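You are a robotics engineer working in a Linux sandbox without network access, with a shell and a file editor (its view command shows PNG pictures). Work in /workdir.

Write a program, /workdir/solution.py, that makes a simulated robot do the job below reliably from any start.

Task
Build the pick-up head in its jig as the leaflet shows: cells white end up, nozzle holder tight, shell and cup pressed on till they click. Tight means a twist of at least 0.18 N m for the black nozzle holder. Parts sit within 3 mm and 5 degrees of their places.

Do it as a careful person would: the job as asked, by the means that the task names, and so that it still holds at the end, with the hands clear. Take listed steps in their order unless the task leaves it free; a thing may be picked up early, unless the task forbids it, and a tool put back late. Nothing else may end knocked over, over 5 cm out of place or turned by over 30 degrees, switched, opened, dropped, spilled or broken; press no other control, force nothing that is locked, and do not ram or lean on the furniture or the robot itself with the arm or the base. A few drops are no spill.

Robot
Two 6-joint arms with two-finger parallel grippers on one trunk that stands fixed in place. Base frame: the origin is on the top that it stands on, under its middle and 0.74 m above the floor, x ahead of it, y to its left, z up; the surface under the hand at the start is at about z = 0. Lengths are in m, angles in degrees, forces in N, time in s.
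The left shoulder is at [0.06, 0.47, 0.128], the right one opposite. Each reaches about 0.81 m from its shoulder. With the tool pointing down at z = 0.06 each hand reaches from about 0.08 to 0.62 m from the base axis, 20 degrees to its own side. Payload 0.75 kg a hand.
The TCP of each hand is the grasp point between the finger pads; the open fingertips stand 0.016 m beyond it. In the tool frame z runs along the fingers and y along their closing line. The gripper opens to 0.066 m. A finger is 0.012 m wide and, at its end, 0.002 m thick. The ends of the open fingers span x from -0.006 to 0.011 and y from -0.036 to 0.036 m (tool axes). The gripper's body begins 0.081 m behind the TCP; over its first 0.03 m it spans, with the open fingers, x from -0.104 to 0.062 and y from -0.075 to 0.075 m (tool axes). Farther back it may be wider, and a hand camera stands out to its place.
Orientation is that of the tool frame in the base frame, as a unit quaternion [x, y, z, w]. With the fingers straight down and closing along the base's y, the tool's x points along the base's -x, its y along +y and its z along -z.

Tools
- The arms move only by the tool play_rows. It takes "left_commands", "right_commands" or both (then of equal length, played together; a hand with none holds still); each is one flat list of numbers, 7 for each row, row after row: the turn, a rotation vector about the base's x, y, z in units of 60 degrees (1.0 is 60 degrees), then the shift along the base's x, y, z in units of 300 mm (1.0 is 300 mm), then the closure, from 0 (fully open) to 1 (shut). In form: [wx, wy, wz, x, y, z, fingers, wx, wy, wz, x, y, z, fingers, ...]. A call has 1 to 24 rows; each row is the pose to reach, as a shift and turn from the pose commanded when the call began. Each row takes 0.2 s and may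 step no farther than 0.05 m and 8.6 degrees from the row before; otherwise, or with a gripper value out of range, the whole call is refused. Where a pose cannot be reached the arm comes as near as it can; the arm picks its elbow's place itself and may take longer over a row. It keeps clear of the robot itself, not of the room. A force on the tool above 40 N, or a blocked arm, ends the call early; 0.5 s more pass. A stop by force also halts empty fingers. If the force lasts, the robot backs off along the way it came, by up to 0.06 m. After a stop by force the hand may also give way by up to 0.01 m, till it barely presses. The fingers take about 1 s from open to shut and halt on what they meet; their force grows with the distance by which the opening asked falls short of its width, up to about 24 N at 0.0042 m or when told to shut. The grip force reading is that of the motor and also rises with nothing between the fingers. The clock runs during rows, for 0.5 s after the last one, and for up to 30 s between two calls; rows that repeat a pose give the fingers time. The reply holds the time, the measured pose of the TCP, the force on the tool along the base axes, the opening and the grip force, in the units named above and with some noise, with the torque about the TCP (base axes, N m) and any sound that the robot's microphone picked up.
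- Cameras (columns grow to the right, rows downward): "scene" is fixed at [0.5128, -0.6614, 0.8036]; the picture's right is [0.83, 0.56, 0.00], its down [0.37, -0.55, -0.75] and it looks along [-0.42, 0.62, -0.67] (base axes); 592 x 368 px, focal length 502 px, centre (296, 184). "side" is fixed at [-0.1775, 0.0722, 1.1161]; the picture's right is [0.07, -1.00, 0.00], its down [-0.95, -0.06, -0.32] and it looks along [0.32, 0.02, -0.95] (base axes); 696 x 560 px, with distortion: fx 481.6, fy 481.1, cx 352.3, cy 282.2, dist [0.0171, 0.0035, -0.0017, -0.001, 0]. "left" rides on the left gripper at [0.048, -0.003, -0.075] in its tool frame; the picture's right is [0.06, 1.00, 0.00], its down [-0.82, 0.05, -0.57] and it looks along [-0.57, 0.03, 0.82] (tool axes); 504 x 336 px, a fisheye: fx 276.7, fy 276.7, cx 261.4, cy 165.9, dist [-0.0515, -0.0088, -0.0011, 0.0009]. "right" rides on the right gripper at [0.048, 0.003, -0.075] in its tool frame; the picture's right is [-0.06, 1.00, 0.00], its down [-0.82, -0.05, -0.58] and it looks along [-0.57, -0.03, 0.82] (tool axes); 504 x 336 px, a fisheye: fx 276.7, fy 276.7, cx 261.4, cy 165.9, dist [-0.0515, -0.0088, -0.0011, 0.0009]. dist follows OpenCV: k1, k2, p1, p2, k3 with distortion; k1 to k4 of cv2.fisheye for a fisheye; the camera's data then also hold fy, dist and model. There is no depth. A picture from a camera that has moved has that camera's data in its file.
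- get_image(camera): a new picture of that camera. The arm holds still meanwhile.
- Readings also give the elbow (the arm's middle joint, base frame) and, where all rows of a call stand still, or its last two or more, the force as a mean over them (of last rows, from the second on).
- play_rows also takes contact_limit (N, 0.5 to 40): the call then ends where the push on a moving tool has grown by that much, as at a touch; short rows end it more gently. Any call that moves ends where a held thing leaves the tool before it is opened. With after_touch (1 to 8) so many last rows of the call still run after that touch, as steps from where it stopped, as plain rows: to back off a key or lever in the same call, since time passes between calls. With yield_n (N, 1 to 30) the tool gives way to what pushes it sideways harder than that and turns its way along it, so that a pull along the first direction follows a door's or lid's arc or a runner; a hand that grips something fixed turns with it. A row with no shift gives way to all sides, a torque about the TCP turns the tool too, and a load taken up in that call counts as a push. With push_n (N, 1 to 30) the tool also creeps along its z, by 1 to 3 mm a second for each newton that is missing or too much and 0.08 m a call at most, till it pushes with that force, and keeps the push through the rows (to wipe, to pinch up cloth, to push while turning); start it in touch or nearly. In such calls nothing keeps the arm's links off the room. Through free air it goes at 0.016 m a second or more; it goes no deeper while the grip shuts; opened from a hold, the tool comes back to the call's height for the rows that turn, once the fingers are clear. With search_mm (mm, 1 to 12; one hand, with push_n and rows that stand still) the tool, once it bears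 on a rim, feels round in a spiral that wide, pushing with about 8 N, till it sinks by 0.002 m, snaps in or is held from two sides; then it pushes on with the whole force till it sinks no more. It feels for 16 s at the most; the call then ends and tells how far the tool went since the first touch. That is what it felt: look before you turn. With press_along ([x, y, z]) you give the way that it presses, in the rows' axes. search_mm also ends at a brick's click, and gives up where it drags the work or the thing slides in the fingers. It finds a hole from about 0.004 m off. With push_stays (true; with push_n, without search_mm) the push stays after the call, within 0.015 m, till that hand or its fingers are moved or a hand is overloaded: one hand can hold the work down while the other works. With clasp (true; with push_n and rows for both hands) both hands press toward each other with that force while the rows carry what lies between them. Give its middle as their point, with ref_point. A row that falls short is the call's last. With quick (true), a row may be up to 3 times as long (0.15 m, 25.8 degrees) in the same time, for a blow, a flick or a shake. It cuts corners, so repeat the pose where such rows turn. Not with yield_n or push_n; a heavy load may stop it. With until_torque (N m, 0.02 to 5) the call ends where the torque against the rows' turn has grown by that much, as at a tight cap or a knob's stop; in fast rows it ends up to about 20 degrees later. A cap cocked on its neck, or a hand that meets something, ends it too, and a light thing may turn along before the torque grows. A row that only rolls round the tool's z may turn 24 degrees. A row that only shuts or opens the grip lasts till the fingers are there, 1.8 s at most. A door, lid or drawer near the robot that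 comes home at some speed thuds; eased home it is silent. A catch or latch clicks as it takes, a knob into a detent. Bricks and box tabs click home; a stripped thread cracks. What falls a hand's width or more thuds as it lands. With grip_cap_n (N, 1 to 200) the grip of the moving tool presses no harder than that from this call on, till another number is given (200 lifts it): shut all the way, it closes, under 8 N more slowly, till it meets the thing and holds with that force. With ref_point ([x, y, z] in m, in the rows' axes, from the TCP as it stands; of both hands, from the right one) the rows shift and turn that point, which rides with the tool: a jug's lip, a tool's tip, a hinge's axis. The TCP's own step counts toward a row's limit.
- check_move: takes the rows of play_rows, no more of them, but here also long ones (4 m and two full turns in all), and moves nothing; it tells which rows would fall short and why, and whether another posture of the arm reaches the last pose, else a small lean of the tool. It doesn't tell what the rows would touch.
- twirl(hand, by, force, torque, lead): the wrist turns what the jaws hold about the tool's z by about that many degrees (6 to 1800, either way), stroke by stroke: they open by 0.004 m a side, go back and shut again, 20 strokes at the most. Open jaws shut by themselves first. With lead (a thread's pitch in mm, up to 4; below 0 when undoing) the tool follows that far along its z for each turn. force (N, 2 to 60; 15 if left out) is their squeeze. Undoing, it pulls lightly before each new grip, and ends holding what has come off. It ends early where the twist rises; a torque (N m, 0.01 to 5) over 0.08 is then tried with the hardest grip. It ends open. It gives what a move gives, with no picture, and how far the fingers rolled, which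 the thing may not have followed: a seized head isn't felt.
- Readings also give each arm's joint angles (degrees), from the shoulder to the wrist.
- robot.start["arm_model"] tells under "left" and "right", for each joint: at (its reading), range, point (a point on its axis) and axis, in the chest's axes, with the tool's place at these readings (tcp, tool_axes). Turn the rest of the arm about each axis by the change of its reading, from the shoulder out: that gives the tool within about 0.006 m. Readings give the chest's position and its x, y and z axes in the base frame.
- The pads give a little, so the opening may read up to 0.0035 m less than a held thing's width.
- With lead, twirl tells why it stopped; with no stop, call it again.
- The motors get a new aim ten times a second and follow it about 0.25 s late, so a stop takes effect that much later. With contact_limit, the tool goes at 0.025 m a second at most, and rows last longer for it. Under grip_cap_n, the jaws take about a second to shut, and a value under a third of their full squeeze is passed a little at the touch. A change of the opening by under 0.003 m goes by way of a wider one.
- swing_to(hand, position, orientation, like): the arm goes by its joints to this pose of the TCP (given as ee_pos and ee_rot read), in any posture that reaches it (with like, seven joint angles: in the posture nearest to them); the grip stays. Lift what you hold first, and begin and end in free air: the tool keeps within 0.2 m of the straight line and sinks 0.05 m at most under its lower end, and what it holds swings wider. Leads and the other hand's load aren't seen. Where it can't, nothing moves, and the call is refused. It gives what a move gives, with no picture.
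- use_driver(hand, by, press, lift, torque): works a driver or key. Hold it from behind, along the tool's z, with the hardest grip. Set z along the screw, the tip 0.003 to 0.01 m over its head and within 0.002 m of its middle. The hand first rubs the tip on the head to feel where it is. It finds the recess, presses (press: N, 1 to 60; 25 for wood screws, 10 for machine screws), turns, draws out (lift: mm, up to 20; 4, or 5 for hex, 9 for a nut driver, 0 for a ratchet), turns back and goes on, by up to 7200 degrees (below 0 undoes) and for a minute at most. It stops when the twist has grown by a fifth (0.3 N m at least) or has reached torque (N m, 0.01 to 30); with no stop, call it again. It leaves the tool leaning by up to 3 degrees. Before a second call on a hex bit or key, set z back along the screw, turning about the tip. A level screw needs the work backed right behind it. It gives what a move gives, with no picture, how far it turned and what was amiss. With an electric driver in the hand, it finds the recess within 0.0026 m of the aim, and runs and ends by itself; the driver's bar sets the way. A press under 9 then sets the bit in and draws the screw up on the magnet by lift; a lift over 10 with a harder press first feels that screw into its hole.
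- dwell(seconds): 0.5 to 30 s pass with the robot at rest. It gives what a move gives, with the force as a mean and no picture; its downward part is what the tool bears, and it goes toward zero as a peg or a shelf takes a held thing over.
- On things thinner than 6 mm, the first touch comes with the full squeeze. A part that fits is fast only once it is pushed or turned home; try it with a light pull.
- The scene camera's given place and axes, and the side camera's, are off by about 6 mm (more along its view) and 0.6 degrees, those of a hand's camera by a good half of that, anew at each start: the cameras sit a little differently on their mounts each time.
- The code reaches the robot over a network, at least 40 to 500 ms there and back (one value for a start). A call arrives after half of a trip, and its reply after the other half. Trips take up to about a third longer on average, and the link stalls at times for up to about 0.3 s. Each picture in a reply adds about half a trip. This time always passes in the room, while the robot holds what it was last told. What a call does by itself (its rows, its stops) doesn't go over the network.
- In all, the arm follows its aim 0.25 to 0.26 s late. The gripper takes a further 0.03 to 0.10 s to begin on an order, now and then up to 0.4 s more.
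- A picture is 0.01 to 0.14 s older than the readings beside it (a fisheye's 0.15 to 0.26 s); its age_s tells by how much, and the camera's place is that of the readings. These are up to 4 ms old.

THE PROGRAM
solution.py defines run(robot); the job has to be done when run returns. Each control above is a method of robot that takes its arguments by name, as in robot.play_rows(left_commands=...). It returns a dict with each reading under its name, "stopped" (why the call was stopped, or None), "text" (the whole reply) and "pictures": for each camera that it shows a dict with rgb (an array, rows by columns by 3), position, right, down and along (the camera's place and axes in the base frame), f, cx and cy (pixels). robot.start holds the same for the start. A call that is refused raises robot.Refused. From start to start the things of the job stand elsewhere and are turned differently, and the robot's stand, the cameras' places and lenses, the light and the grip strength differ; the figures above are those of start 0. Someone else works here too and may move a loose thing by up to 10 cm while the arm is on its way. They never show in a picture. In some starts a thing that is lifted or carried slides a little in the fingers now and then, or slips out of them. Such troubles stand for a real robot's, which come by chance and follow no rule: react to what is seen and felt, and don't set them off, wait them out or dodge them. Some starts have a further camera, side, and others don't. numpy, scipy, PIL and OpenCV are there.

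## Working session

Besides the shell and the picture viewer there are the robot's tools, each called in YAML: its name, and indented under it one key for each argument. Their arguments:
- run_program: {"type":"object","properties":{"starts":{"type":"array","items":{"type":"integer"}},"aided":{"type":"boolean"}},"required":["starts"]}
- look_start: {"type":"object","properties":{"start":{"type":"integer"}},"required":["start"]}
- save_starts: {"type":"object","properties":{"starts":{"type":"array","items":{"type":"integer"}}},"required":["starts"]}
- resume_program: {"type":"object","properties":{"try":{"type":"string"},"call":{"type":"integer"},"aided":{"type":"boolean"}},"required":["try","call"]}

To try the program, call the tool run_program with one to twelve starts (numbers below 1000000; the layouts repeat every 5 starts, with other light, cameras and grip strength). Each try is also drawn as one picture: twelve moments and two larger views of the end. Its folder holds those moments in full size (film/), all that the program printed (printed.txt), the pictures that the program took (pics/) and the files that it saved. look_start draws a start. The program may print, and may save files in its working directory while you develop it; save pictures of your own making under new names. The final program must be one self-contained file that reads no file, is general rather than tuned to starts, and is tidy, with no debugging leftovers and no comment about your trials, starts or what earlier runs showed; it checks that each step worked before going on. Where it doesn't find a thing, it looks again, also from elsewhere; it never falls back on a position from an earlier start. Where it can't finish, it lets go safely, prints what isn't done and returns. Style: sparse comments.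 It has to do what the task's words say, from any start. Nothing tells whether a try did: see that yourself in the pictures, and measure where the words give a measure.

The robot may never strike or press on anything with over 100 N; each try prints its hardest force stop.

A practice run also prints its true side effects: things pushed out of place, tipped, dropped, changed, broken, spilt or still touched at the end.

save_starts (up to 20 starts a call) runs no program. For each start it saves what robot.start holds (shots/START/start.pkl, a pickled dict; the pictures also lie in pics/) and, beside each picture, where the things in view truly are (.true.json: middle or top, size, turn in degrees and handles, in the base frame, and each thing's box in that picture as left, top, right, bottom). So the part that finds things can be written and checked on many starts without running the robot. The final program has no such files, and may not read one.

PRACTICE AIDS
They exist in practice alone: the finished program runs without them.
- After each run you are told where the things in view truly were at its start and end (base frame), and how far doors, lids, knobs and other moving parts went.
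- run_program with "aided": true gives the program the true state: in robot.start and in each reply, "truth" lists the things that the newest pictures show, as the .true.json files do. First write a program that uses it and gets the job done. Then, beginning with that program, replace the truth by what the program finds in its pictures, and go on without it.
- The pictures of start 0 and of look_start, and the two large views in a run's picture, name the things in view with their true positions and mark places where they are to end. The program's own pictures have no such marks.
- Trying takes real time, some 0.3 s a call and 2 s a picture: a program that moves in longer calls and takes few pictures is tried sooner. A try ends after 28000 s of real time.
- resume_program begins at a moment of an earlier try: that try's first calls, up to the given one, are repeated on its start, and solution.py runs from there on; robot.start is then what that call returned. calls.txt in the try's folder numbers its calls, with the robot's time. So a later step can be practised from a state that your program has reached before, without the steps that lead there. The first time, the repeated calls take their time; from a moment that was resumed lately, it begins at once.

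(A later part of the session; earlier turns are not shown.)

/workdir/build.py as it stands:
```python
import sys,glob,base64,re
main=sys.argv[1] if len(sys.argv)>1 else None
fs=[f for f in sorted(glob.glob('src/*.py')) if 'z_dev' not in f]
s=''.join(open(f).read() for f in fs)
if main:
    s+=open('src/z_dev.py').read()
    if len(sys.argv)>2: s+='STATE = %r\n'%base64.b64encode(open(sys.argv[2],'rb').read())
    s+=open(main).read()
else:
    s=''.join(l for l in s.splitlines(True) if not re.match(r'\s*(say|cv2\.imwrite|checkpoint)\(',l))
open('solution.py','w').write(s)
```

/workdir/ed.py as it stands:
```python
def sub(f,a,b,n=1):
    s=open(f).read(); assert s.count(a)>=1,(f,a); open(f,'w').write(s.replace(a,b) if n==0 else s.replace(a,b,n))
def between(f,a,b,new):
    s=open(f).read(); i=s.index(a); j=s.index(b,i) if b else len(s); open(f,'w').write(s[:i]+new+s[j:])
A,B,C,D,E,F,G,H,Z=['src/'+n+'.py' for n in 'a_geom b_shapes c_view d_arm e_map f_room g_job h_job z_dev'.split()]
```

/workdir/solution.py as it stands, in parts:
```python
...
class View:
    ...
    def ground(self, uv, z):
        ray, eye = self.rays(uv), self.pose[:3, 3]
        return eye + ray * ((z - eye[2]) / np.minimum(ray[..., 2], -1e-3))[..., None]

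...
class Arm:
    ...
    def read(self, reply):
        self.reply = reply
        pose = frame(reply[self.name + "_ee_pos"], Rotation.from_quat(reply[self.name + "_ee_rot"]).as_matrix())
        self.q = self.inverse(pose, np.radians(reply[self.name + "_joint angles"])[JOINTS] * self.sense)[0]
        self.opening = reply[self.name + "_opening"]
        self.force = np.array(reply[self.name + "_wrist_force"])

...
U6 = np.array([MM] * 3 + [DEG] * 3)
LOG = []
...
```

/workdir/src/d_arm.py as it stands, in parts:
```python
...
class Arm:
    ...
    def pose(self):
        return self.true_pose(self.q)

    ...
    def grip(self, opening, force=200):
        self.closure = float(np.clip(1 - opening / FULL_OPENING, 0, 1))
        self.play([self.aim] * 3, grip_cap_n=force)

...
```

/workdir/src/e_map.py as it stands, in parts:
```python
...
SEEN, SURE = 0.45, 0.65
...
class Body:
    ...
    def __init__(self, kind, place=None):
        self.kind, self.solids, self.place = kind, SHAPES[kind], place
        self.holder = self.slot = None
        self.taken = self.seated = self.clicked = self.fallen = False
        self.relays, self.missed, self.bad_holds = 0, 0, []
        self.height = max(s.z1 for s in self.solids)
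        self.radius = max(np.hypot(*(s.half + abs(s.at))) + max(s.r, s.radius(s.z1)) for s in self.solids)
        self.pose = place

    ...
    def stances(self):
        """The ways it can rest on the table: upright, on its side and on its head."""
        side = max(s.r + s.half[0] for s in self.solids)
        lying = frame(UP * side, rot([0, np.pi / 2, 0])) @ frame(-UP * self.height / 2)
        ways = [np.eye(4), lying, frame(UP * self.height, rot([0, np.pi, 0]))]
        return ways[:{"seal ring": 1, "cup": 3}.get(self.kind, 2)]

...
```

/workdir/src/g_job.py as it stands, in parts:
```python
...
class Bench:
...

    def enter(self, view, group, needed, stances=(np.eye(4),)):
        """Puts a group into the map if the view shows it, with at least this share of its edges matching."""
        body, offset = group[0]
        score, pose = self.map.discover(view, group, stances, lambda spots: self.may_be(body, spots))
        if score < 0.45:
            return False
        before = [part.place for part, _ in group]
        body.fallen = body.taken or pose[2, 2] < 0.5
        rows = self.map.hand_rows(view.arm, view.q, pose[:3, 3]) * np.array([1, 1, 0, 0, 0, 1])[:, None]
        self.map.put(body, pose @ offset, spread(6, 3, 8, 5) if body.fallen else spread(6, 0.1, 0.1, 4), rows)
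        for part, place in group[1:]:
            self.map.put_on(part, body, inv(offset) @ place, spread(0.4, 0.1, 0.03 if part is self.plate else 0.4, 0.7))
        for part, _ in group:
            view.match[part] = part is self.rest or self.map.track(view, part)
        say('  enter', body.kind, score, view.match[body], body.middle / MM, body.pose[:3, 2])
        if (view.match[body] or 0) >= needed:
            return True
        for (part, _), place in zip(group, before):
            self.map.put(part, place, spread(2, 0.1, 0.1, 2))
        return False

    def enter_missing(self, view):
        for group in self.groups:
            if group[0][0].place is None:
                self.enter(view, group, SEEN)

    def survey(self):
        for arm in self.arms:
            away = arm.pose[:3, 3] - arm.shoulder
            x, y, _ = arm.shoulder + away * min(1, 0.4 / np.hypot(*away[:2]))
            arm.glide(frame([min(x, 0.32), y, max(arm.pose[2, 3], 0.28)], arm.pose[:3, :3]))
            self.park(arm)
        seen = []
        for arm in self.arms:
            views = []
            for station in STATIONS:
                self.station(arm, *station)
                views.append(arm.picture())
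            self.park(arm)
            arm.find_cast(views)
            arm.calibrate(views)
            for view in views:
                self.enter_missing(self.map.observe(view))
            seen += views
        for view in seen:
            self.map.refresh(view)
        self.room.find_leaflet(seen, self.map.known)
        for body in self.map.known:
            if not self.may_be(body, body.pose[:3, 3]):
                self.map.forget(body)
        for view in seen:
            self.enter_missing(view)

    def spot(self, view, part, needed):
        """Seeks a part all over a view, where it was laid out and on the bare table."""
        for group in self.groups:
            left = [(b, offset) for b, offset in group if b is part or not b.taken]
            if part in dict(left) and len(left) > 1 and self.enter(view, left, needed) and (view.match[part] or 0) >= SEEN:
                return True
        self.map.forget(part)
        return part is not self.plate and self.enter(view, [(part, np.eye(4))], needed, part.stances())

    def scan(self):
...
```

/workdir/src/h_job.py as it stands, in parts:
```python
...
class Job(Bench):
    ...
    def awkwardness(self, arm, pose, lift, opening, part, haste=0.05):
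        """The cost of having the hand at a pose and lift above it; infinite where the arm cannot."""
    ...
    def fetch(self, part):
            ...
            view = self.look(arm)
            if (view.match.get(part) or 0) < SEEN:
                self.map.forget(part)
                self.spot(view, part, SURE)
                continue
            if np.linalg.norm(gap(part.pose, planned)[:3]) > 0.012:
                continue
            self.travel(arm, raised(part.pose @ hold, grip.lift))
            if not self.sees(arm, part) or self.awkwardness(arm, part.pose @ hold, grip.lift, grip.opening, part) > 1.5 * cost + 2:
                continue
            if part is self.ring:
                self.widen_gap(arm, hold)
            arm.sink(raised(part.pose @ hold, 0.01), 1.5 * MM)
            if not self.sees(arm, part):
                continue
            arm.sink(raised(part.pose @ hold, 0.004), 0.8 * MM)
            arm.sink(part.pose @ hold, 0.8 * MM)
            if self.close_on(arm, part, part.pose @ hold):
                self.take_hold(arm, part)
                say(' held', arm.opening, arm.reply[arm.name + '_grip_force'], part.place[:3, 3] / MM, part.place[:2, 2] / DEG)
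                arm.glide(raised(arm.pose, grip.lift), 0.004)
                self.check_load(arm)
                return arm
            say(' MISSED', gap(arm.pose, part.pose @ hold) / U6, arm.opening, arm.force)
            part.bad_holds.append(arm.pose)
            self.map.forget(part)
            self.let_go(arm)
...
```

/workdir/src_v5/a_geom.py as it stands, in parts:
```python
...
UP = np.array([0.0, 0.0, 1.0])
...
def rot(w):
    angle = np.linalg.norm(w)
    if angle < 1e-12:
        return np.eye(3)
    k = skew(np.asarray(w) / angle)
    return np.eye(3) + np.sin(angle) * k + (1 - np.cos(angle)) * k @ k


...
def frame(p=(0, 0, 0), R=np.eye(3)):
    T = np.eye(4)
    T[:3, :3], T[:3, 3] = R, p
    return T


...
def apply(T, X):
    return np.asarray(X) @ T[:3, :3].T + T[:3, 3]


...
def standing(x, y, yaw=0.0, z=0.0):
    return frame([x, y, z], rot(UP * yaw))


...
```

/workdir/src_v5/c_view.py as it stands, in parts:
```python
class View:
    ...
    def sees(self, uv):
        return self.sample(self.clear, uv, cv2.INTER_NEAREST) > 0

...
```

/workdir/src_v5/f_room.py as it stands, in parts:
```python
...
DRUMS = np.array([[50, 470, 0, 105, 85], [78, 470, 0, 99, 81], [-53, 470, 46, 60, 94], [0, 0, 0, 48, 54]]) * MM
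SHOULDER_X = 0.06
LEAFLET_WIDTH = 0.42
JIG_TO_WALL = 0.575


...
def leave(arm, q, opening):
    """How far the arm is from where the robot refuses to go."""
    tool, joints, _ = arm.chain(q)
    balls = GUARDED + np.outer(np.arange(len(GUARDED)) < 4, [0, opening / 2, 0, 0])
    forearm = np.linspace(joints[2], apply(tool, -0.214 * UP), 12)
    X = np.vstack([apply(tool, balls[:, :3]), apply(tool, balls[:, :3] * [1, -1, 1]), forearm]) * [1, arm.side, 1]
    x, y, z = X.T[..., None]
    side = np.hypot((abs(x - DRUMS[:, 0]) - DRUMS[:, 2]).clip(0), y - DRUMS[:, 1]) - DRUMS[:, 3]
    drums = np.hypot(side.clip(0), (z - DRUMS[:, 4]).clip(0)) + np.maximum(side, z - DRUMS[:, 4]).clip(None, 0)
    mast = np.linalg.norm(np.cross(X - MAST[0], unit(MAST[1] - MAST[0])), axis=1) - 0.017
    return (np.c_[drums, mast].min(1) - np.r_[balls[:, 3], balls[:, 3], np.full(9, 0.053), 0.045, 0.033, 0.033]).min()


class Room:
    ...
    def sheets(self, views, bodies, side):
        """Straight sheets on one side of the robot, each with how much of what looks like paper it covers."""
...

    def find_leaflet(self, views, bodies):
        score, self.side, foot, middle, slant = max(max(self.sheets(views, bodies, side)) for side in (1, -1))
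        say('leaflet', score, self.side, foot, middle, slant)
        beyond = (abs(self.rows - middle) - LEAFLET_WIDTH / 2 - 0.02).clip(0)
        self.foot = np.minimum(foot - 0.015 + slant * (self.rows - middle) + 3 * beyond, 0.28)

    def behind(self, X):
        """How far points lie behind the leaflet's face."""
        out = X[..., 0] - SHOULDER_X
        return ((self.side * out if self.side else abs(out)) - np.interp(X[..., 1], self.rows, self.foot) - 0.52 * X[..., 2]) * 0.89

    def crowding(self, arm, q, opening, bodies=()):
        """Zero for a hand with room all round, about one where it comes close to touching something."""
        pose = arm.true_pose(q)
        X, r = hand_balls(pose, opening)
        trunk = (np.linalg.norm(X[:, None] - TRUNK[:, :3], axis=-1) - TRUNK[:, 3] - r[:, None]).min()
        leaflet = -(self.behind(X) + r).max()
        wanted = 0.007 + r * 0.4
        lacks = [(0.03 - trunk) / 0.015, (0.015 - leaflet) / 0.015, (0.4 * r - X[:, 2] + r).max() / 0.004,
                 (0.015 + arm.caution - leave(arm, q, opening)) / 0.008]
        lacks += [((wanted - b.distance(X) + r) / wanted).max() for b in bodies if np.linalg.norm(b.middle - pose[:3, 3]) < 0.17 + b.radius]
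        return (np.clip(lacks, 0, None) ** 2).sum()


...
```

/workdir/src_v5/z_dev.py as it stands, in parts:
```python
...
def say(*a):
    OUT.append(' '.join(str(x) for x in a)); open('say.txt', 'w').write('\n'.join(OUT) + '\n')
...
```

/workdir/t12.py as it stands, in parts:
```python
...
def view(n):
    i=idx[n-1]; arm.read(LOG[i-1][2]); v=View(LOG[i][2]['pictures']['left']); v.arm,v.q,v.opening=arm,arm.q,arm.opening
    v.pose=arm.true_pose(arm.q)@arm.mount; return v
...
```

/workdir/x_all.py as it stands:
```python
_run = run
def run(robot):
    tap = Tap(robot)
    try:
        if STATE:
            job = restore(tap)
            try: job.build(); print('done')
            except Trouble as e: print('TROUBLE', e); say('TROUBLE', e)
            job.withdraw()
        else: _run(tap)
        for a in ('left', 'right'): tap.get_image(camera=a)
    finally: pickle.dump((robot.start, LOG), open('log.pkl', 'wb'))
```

```bash
cd /workdir; cp -r src src_v6; cat > e3.py <<'EOF'
from ed import *
sub(E,"self.relays, self.missed, self.bad_holds = 0, 0, []","self.relays, self.missed, self.score, self.bad_holds = 0, 0, 0, []")
sub(G,"def enter(self, view, group, needed, stances=(np.eye(4),)):","def enter(self, view, group, needed, stances=(np.eye(4),), least=0.45):")
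sub(G,"        if score < 0.45:\n","        if score < least:\n")
sub(G,"""        if (view.match[body] or 0) >= needed:
            return True
""","""        if (view.match[body] or 0) >= needed:
            body.score = score
            return True
""")
sub(G,"""        for view in seen:
            self.enter_missing(view)

""","""        for view in seen:
            self.enter_missing(view)
            # A picture on the leaflet can pass for the cup, but not as well as the cup itself.
            if self.cup.place is not None and self.cup.score < 0.85:
                self.enter(view, [(self.cup, np.eye(4))], SURE, least=self.cup.score + 0.1)

""")
sub(G,"""        return part is not self.plate and self.enter(view, [(part, np.eye(4))], needed, part.stances())
""","""        stances = part.stances() if part.taken or part.bad_holds or needed < SURE else part.stances()[:1]
        return part is not self.plate and self.enter(view, [(part, np.eye(4))], needed, stances)
""")
sub(H,"""            if not self.sees(arm, part) or self.awkwardness(arm, part.pose @ hold, grip.lift, grip.opening, part) > 1.5 * cost + 2:
                continue
""","""            if not self.sees(arm, part):
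                continue
            if self.awkwardness(arm, part.pose @ hold, grip.lift, grip.opening, part) > 1.5 * cost + 2:
                part.bad_holds.append(planned @ hold)
                continue
""")
sub(F,"""    def find_leaflet(self, views, bodies):
        score, self.side, foot, middle, slant = max(max(self.sheets(views, bodies, side)) for side in (1, -1))
        say('leaflet', score, self.side, foot, middle, slant)
""","""    def find_leaflet(self, views, bodies):
        _, self.side, foot, middle, slant = max(max(self.sheets(views, bodies, side)) for side in (1, -1))
        say('leaflet', self.side, foot, middle, slant)
""")
sub(F,"""        self.foot = np.minimum(foot - 0.015 + slant * (self.rows - middle) + 3 * beyond, 0.28)
""","""        # A second leaflet leans at the back of the bench.
        back = min([0.28] + [self.side * (b.pose[0, 3] - SHOULDER_X) + JIG_TO_BACK for b in bodies if b.kind == "jig"])
        self.foot = np.minimum(foot - 0.015 + slant * (self.rows - middle) + 3 * beyond, back)
""")
sub(F,"JIG_TO_WALL = 0.575\n","JIG_TO_WALL, JIG_TO_BACK = 0.575, 0.225\n")
sub(F,"leaflet = -(self.behind(X) + r).max()","leaflet = -max((self.behind(X) + r).max(), self.behind(apply(pose, -WRIST * UP)) + 0.05)")
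sub(F,"apply(tool, -0.214 * UP)","apply(tool, -WRIST * UP)")
sub(F,"SHOULDER_X = 0.06\n","SHOULDER_X, WRIST = 0.06, 0.214\n")
EOF
python3 e3.py; grep -n "ground\|\.rays" src/*.py; sed -n 60,174p src/c_view.py; cat src/a_geom.py src/b_shapes.py
```

```text
src/c_view.py:53:    def ground(self, uv, z):
src/c_view.py:54:        ray, eye = self.rays(uv), self.pose[:3, 3]
src/c_view.py:113:        rays = view.rays(np.vstack([uv - 1.8 * n, uv + 1.8 * n, uv]))
            return np.zeros(uv.shape[:-1] + image.shape[2:], image.dtype)
        count = uv.size // 2
        grid = np.resize(np.clip(uv, -9, 9999).astype(np.float32), (count // 256 + 1, 256, 2))
        values = cv2.remap(image, grid, None, mode).reshape((-1,) + image.shape[2:])
        return values[:count].reshape(uv.shape[:-1] + image.shape[2:])

    def sees(self, uv):
        return self.sample(self.clear, uv, cv2.INTER_NEAREST) > 0

    def normals(self, X, tangents):
        uv = self.project(X)
        t = unit(self.project(X + 1e-4 * tangents) - uv)
        return uv, np.stack([-t[..., 1], t[..., 0]], -1)

    def slopes(self, X, normals, origin):
        """How far each point goes along its normal in the picture for a nudge about the origin."""
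        uv = self.project(X)
        g = np.stack([((self.project(X + 1e-5 * e) - uv) * normals).sum(1) / 1e-5 for e in np.eye(3)], 1)
        return np.c_[g, np.cross(X - origin, g)]


def likeness(tones, material):
    return np.exp(-0.5 * (((tones - TONES[material]) / SPREADS[material]) ** 2).sum(-1) - 2.0 * (material == MIRROR))


def contrast(tones, inner, outer):
    """From 1 where the tones are those of the inner material to -1 where they are the outer one's."""
    a, b = likeness(tones, inner), likeness(tones, outer)
    return (a - b) / (a + b + 0.01)


def boundary(first, second, inner, outer):
    """How much the tones on the two sides of an edge look like these materials. Black is darker than anything."""
    plain = (contrast(first, inner, outer) - contrast(second, inner, outer)) / 2
    sign = (inner == BLACK) * 1.0 - (outer == BLACK)
    dark = likeness(np.where(sign[..., None] > 0, first, second), BLACK) ** 0.5
    return np.where(sign, np.maximum(plain, dark * (2 * sign * (second - first)[..., 0]).clip(-1, 0.8)), plain)


class Edges:
    """The visible edges of a body, with the materials that lie on their two sides."""

    def __init__(self, view, body, others=(), spacing=3.0):
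        eye = view.pose[:3, 3]
        near = apply(inv(body.pose), eye)
        found = [s.edges(near, spacing * np.linalg.norm(s.middle - near) / view.focal[0]) for s in body.solids]
        self.view = view
        self.local, self.tangents = (np.vstack(part) for part in zip(*found))
        self.source = np.concatenate([np.full(len(X), i) for i, (X, _) in enumerate(found)])
        self.inner = self.outer = self.outward = self.source
        self.keep(view.sees(view.project(self.placed(body.pose)[0])))
        X, t = self.placed(body.pose)
        uv, n = view.normals(X, t)
        rays = view.rays(np.vstack([uv - 1.8 * n, uv + 1.8 * n, uv]))
        solids = [(b, s) for b in [body] + [b for b in others if b is not body] for s in b.solids]
        depth, hit, on_end = np.full(len(rays), np.inf), np.full(len(rays), -1), np.zeros(len(rays), bool)
        for i, (b, solid) in enumerate(solids):
            d, end = solid.cast(apply(inv(b.pose), eye), rays @ b.pose[:3, :3])
            nearer = d < depth
            depth[nearer], hit[nearer], on_end[nearer] = d[nearer], i, end[nearer]
        depth, hit, on_end = (a.reshape(3, -1) for a in (depth, hit, on_end))
        self.inner, self.outer = np.array([s.material for _, s in solids] + [0])[hit[:2]]
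        own = hit[:2] == self.source
        self.outward = own[0] * 1.0 - own[1]
        ahead = np.linalg.norm(X - eye, axis=1) - depth
        crease = (self.inner == WHITE) & own.all(0) & (on_end[0] != on_end[1])
        distinct = (((TONES[self.inner] - TONES[self.outer]) / SPREADS[self.inner]) ** 2).sum(1) > 2
        distinct |= (self.inner == MIRROR) != (self.outer == MIRROR)
        # A white wall in the shade takes on the table's colour, so any line may be its edge.
        wall = np.array([s.material == WHITE and s.half.any() for _, s in solids] + [False])[hit[:2]] & ~on_end[:2]
        shaded = wall.any(0) & np.isin([self.inner, self.outer], (WHITE, TABLE)).all(0)
        self.inner[shaded] = self.outer[shaded] = SHADE
        self.keep(own.any(0) & (ahead[2] < 2 * MM) & (own | (ahead[:2] < 4 * MM)).all(0) & (distinct | crease))

    def __len__(self):
        return len(self.local)

    def keep(self, mask):
        for name in ("local", "tangents", "source", "inner", "outer", "outward"):
            setattr(self, name, getattr(self, name)[mask])

    def placed(self, pose):
        return apply(pose, self.local), self.tangents @ pose[:3, :3].T

    def agreement(self, pose, nudges, side=2.0):
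        """How well the picture shows these edges for each nudge of the body's pose."""
        view = self.view
        R = Rotation.from_rotvec(nudges[:, 3:]).as_matrix() @ pose[:3, :3]
        X = self.local @ R.transpose(0, 2, 1) + (pose[:3, 3] + nudges[:, :3])[:, None]
        uv, n = view.normals(X, self.tangents @ R.transpose(0, 2, 1))
        match = boundary(*(view.sample(view.tones, uv + s * n) for s in (-side, side)), self.inner, self.outer)
        telling = self.inner != self.outer
        seen = view.sees(uv) & telling
        return (match * seen).sum(-1) / np.maximum(seen.sum(-1), 0.7 * telling.sum() + 2)

    def measure(self, pose, width):
        """The best matching edge in the picture within width pixels: place, normal and weight."""
        view = self.view
        uv, n = view.normals(*self.placed(pose))
        s = np.arange(-width - 2, width + 2.01, 0.5)
        line = uv[:, None] + s[:, None] * n[:, None]
        rgb, tones = view.sample(view.smooth, line), view.sample(view.tones, line)
        inner, outer = self.inner[:, None], self.outer[:, None]
        same = likeness(tones, inner) ** 0.3
        match = np.where(inner == outer, 0.6 * same[:, :-8] * same[:, 8:], boundary(tones[:, :-8], tones[:, 8:], inner, outer))
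        slope = np.linalg.norm(rgb[:, 2:] - rgb[:, :-2], axis=-1)
        a, b, c = slope[:, 2:-4], slope[:, 3:-3], slope[:, 4:-2]
        s, clear = s[4:-4], view.sees(line)
        merit = match.clip(0) * b / (b + 7) * (b >= a) * (b > c) * clear[:, :-8] * clear[:, 8:]
        pick = np.arange(len(uv)), (merit * np.exp(-0.5 * (s / width) ** 2)).argmax(1)
        a, b, c = a[pick], b[pick], c[pick]
        offset = s[pick[1]] + (0.25 * (a - c) / np.minimum(a - 2 * b + c, -1e-6)).clip(-0.25, 0.25)
        return uv + offset[:, None] * n, n, np.where(merit[pick] > 0.12, merit[pick], 0)


"""Builds the pick-up head: cells, pump, shell, filter, seal ring, nozzle holder and cup.

The parts are tracked as solid models in the hand cameras. Every picture refines a map of the
parts and a model of how far each hand truly is from its readings.
"""
import re
from collections import namedtuple
from contextlib import suppress

import cv2
import numpy as np
from scipy.spatial.transform import Rotation

MM = 0.001
DEG = np.pi / 180
UP = np.array([0.0, 0.0, 1.0])


def skew(v):
    return np.array([[0, -v[2], v[1]], [v[2], 0, -v[0]], [-v[1], v[0], 0]])


def rot(w):
    angle = np.linalg.norm(w)
    if angle < 1e-12:
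        return np.eye(3)
    k = skew(np.asarray(w) / angle)
    return np.eye(3) + np.sin(angle) * k + (1 - np.cos(angle)) * k @ k


def rotvec(R):
    return Rotation.from_matrix(R).as_rotvec()


def unit(v):
    return v / (np.linalg.norm(v, axis=-1, keepdims=True) + 1e-12)


def wrap(angle, period=2 * np.pi):
    return (angle + period / 2) % period - period / 2


def frame(p=(0, 0, 0), R=np.eye(3)):
    T = np.eye(4)
    T[:3, :3], T[:3, 3] = R, p
    return T


def inv(T):
    return frame(-T[:3, :3].T @ T[:3, 3], T[:3, :3].T)


def apply(T, X):
    return np.asarray(X) @ T[:3, :3].T + T[:3, 3]


def nudged(T, d):
    """T shifted by d[:3] and turned about its own origin by d[3:], in the outer axes."""
    return frame(T[:3, 3] + d[:3], rot(d[3:]) @ T[:3, :3])


def gap(A, B):
    """The nudge that takes B to A."""
    return np.r_[A[:3, 3] - B[:3, 3], rotvec(A[:3, :3] @ B[:3, :3].T)]


def lever(r):
    """Maps a nudge to the nudge that it gives a point r away."""
    M = np.eye(6)
    M[:3, 3:] = -skew(r)
    return M


def standing(x, y, yaw=0.0, z=0.0):
    return frame([x, y, z], rot(UP * yaw))


def heading(T):
    return np.arctan2(T[1, 0], T[0, 0])


# Colours under the light that gives the table its colour here.
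COLOURS = dict(table=(168, 138, 112), steel=(112, 109, 105), grey=(122, 119, 116), blue=(40, 60, 96),
               hole=(14, 13, 13), white=(178, 171, 165), purple=(78, 38, 118), black=(36, 34, 31),
               yellow=(172, 147, 52), green=(45, 115, 60), red=(140, 47, 30), brass=(150, 108, 28),
               mirror=(70, 70, 75), bore=(50, 46, 42), shade=(140, 125, 110), violet=(62, 48, 72))
MATERIALS = list(COLOURS)


def tone(rgb):
    """Log brightness and two log colour ratios."""
    v = np.log(np.asarray(rgb, np.float32) + 10)
    return np.stack([v.mean(-1), v[..., 0] - v[..., 1], v[..., 2] - v[..., 1]], -1)


PLAIN_TABLE = tone((165, 138, 115))
TABLE, WHITE, BLACK, MIRROR, SHADE = (MATERIALS.index(m) for m in ("table", "white", "black", "mirror", "shade"))
TONES = tone(list(COLOURS.values()))
SPREADS = np.c_[np.full(len(TONES), 0.4), np.repeat(0.06 + 0.17 * np.hypot(*TONES[:, 1:].T)[:, None], 2, 1)]
SPREADS[[MATERIALS.index(m) for m in ("steel", "bore", "violet")], 0] = 0.6
SPREADS[[MATERIALS.index(m) for m in ("hole", "black", "bore")], 1:] = 0.12
SPREADS[TABLE] = 0.5, 0.075, 0.075
SPREADS[MIRROR] = 1.5, 1, 1
SPREADS[SHADE] = 0.6, 0.15, 0.15


class Solid:
    """An upright prism or cone with a rounded rectangle for its section; sizes are given in mm."""

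    def __init__(self, material, z0, z1, r, r_top=None, half=(0, 0), at=(0, 0), bore=0, sunk=False):
        self.material = MATERIALS.index(material)
        self.z0, self.z1, self.r = z0 * MM, z1 * MM, r * MM
        self.slope = 0.0 if r_top is None else (r_top - r) / (z1 - z0)
        self.half, self.at = np.array(half) * MM, np.array(at) * MM
        self.bore, self.flat = bore * MM, z1 - z0 < 0.3
        self.rims = (self.z1,) if self.flat or sunk else (self.z1, self.z0)
        a = np.linspace(0, 2 * np.pi, 24 if r else 4, endpoint=False)
        n = np.c_[np.cos(a), np.sin(a)]
        self.normals = np.vstack([np.c_[n, np.full(len(n), -self.slope)], UP, -UP])
        self.limits = np.r_[n @ self.at + abs(n) @ self.half + self.r - self.slope * self.z0, self.z1, -self.z0]
        self.middle = np.r_[self.at, (self.z0 + self.z1) / 2]
        self.reach = np.hypot(np.hypot(*self.half) + max(self.r, self.radius(self.z1)), (self.z1 - self.z0) / 2)

    def radius(self, z):
        return self.r + self.slope * (z - self.z0)

    def distance(self, X):
        side = np.linalg.norm((abs(X[..., :2] - self.at) - self.half).clip(0), axis=-1) - self.radius(X[..., 2].clip(self.z0, self.z1))
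        end = np.maximum(self.z0 - X[..., 2], X[..., 2] - self.z1)
        return np.hypot(side.clip(0), end.clip(0)) + np.maximum(side, end).clip(None, 0)

    def cast(self, eye, rays):
        """Distance along each ray to this solid, and whether it meets an end face."""
        depth, on_end = np.full(len(rays), np.inf), np.zeros(len(rays), bool)
        to = self.middle - eye
        near = np.flatnonzero(to @ to - (rays @ to) ** 2 < self.reach ** 2 * 1.05)
        if len(near):
            rate = rays[near] @ self.normals.T
            t = (self.limits - self.normals @ eye) / np.where(abs(rate) < 1e-9, 1e-9, rate)
            enter, leave = np.where(rate < -1e-9, t, -np.inf), np.where(rate < -1e-9, np.inf, t).min(1)
            first = enter.max(1)
            inside = [np.hypot(*(eye + rays[near] * t[:, None])[:, :2].T) < self.bore for t in (first, leave.clip(-9, 9))]
            depth[near] = np.where((first < leave) & (first > 0) & ~(inside[0] & inside[1]), first, np.inf)
            on_end[near] = enter.argmax(1) >= len(self.normals) - 2
        return depth, on_end

    def edges(self, eye, step):
        """Points and tangents along the rims and along the outline seen from the eye."""
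        signs = np.array([[1, 1], [-1, 1], [-1, -1], [1, -1]])
        spine, normal = [], []
        arcs = int(self.radius(self.middle[2]) * np.pi / 2 / step + 0.7)
        for k in range(4):
            a, b = signs[k - 1] * self.half, signs[k] * self.half
            count = int(np.linalg.norm(b - a) / step)
            spine += [a + (b - a) * ((np.arange(count) + 0.5) / max(count, 1))[:, None], np.tile(b, (arcs, 1))]
            normal += [np.full(count, k), k + (np.arange(arcs) + 0.5) / max(arcs, 1)]
        spine, a = np.vstack(spine) + self.at, np.concatenate(normal) * np.pi / 2
        n = np.c_[np.cos(a), np.sin(a)]
        rims = [(self.radius(z), z) for z in self.rims] + [(self.bore, z) for z in self.rims if self.bore]
        points = [np.c_[spine + n * r, np.full(len(n), z)] for r, z in rims]
        tangents = [np.c_[-n[:, 1], n[:, 0], 0 * a]] * len(rims)
        count = int((self.z1 - self.z0) / step)
        if count:
            a = (np.arange(180) + 0.5) * 2 * DEG
            n = np.c_[np.cos(a), np.sin(a)]
            spine = self.at + np.sign(n) * self.half
            facing = ((eye[:2] - spine) * n).sum(1) > self.radius(eye[2])
            z = self.z0 + (self.z1 - self.z0) * (np.arange(count) + 0.5) / count
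            for i in np.flatnonzero(facing != np.roll(facing, 1)):
                points.append(np.c_[spine[i] + n[i] * self.radius(z)[:, None], z])
                tangents.append(np.tile(unit(np.r_[n[i] * self.slope, 1]), (count, 1)))
        return np.vstack(points), np.vstack(tangents)


SHAPES = {
    "jig": [Solid("steel", 0, 8, 0, half=(49.6, 59.6), sunk=True)]
    + [Solid("blue", 8, 16.2, 0, half=(4.85, 17.9), at=(s * 28.45, 0)) for s in (-1, 1)]
    + [Solid("blue", 8, 16.2, 0, half=(17.9, 4.85), at=(0, s * 28.45)) for s in (-1, 1)],
    "end plate": [Solid("grey", 0, 13, 4.5, half=(18.5, 18.5), sunk=True), Solid("grey", 13, 19.2, 0, half=(20.2, 20.2), sunk=True),
                  Solid("hole", 19.2, 19.25, 7.26, at=(9.6, 9.5)), Solid("hole", 19.2, 19.25, 7.26, at=(9.6, -9.5)),
                  Solid("hole", 19.2, 19.25, 8.0, at=(-9.4, 0))],
    "rack": [Solid("blue", 0, 13, 0, half=(90, 19.9))],
    "rest": [Solid("blue", 0, 4, 27), Solid("blue", 4, 12, 14), Solid("blue", 12, 16, 9)],
    "cell": [Solid("purple", 0, 39.5, 7.1), Solid("white", 39.5, 49.2, 7.1),
             Solid("violet", 49.2, 49.25, 4.0), Solid("white", 49.25, 50.5, 2.8, sunk=True)],
    "pump": [Solid("mirror", 0, 26.6, 7.7), Solid("black", 26.6, 46, 7.7), Solid("black", 46, 52, 2.5)],
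    "shell": [Solid("white", 0, 56.1, 4.5, half=(18.4, 18.4)), Solid("white", 56.1, 70, 12.3), Solid("bore", 70, 70.05, 7.2)],
    "filter": [Solid("yellow", 0, 24, 7)],
    "seal ring": [Solid("green", 0, 5, 17.8, bore=12.8)],
    "nozzle holder": [Solid("black", 0, 22, 16.2), Solid("black", 22, 44.2, 8.6, 7.2), Solid("brass", 44.2, 51, 3.3)],
    "cup": [Solid("red", 0, 9.2, 7.55), Solid("red", 9.2, 18, 7.55, 8.85)],
}
```

```bash
cd /workdir; python3 - <<'EOF'
from ed import *
between(C,"    def ground(self","    @staticmethod","")
EOF
python3 build.py; cat > lint.py <<'EOF'
import ast,re,collections
s=open('solution.py').read(); t=ast.parse(s)
words=collections.Counter(re.findall(r'[A-Za-z_]\w*',s))
for n in ast.walk(t):
    if isinstance(n,(ast.FunctionDef,ast.ClassDef)) and words[n.name]<2 and not n.name.startswith('__'): print('unused def',n.name)
    if isinstance(n,ast.FunctionDef):
        st={x.id for x in ast.walk(n) if isinstance(x,ast.Name) and isinstance(x.ctx,ast.Store)}|{a.arg for a in n.args.args}
        ld={x.id for x in ast.walk(n) if isinstance(x,ast.Name) and isinstance(x.ctx,ast.Load)}
        u=st-ld-{'_','self'}
        if u: print('unused in',n.name,u)
for n in t.body:
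    if isinstance(n,ast.Assign):
        for x in ast.walk(n.targets[0]):
            if isinstance(x,ast.Name) and isinstance(x.ctx,ast.Store) and words[x.id]<2: print('unused const',x.id)
st={x.attr for x in ast.walk(t) if isinstance(x,ast.Attribute) and isinstance(x.ctx,ast.Store)}
ld={x.attr for x in ast.walk(t) if isinstance(x,ast.Attribute) and isinstance(x.ctx,ast.Load)}
print('attrs never read',st-ld)
print('max line',max(len(l) for l in s.splitlines()), 'lines',len(s.splitlines()))
print([l for l in s.splitlines() if re.search(r'\b(say|open|LOG|truth|imwrite|pickle|checkpoint|tail|U6)\b\(?',l)])
EOF
python3 lint.py; grep -n "standing(.*,.*,.*,.*)" solution.py | head; grep -n "self.rgb\|\.rgb" solution.py; python3 build.py x_all.py; python3 -c "import solution"
```

```text
unused def run
attrs never read set()
max line 140 lines 1834
['        """Whether a catch has come open and has not been heard to take again."""', '        """Brings a hand to where its camera looks at a part\'s place aslant, between the open fingers, from a new side."""', '        """Brings the open fingers down round a part."""']
74:def standing(x, y, yaw=0.0, z=0.0):
580:        turns = [standing(0, 0, angle / pieces * k / count) for k in range(1, count + 1)]
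1335:        return min((self.awkwardness(arm, goal @ standing(0, 0, turn) @ inv(held), grip.lift, grip.width + 0.008, part)
1463:        part.place = part.pose = part.pose @ standing(0, 0, wrap(turn, np.pi / 2) - turn)
1553:        self.map.put_on(part, seat.base, seat.place @ standing(0, 0, turn), sigma)
1593:            guesses = askew = [(home @ standing(0, 0, turn), spread(0.4, 0.1, 0.03, 0.7)) for turn in part.turns()]
197:        self.rgb = picture["rgb"]
204:        self.smooth = cv2.GaussianBlur(self.rgb.astype(np.float32), (0, 0), 0.7)
205:        self.clear = np.zeros(self.rgb.shape[:2], np.uint8)
```

```bash
cd /workdir; python3 - <<'EOF'
from ed import *
sub(A,'''def standing(x, y, yaw=0.0, z=0.0):
    return frame([x, y, z], rot(UP * yaw))
''','''def standing(x, y, yaw):
    return frame([x, y, 0], rot(UP * yaw))


def spin(angle):
    return standing(0, 0, angle)
''')
for f in (D,H): sub(f,"standing(0, 0, ","spin(",0)
EOF
grep -n "standing(" src/*.py; python3 build.py x_all.py; python3 -c "import solution"; timeout 500 python3 t28.py 052_start118 11 2>&1 | tail -30
```

```text
src/a_geom.py:74:def standing(x, y, yaw):
src/a_geom.py:79:    return standing(0, 0, angle)
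src/e_map.py:307:    return [standing(x, y, yaw) for x, y, _, yaw in picked]
src/h_job.py:242:                    goal = standing(*spot[:2], yaw) @ stance
calibrate [ 1.38  0.71  6.26 -0.09 -0.01  0.05] 0.12102033354221489 0.9166666666666666
  enter rack 0.672817177155826 0.9545454545454546 [ 16.35 254.14   6.5 ] [-0.  0.  1.]
  enter shell 0.7969636628241591 0.8740740740740741 [233.11 133.09  35.03] [ 0. -0.  1.]
  enter cup 0.721732483370027 0.7 [298.48  12.38   9.  ] [ 0. -0.  1.]
  enter jig 0.5369339654533121 0.75 [61.74 35.85  8.1 ] [ 0. -0.  1.]
calibrate [-2.68 -0.89  3.26  0.26  0.04 -0.26] 0.13956628132293816 0.8611111111111112
  enter seal ring 0.7655968025256882 0.9298245614035088 [  17.52 -114.64   14.5 ] [-0.  0.  1.]
  enter nozzle holder 0.7608811741389798 0.9423076923076923 [ 139.87 -169.45   25.5 ] [0. 0. 1.]
leaflet 1 0.2550000000000001 0.1400000000000004 -0.10000000000000003
  enter cup 0.9554629275388659 0.8636363636363636 [ 186.46 -289.42    9.  ] [0. 0. 1.]
 look11 c34 [-0.22  0.74 -0.22  0.18 -0.08 -0.02] jig:0.60 shel:0.00 seal:0.83 
  merits [0.75 0.35 0.   0.35]
 result [ 0.12 -0.09  0.02  0.    0.    0.06] []
== 0
pick cell left 0.61 lean 11.999999999999986 yaw 251.231963995204
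```

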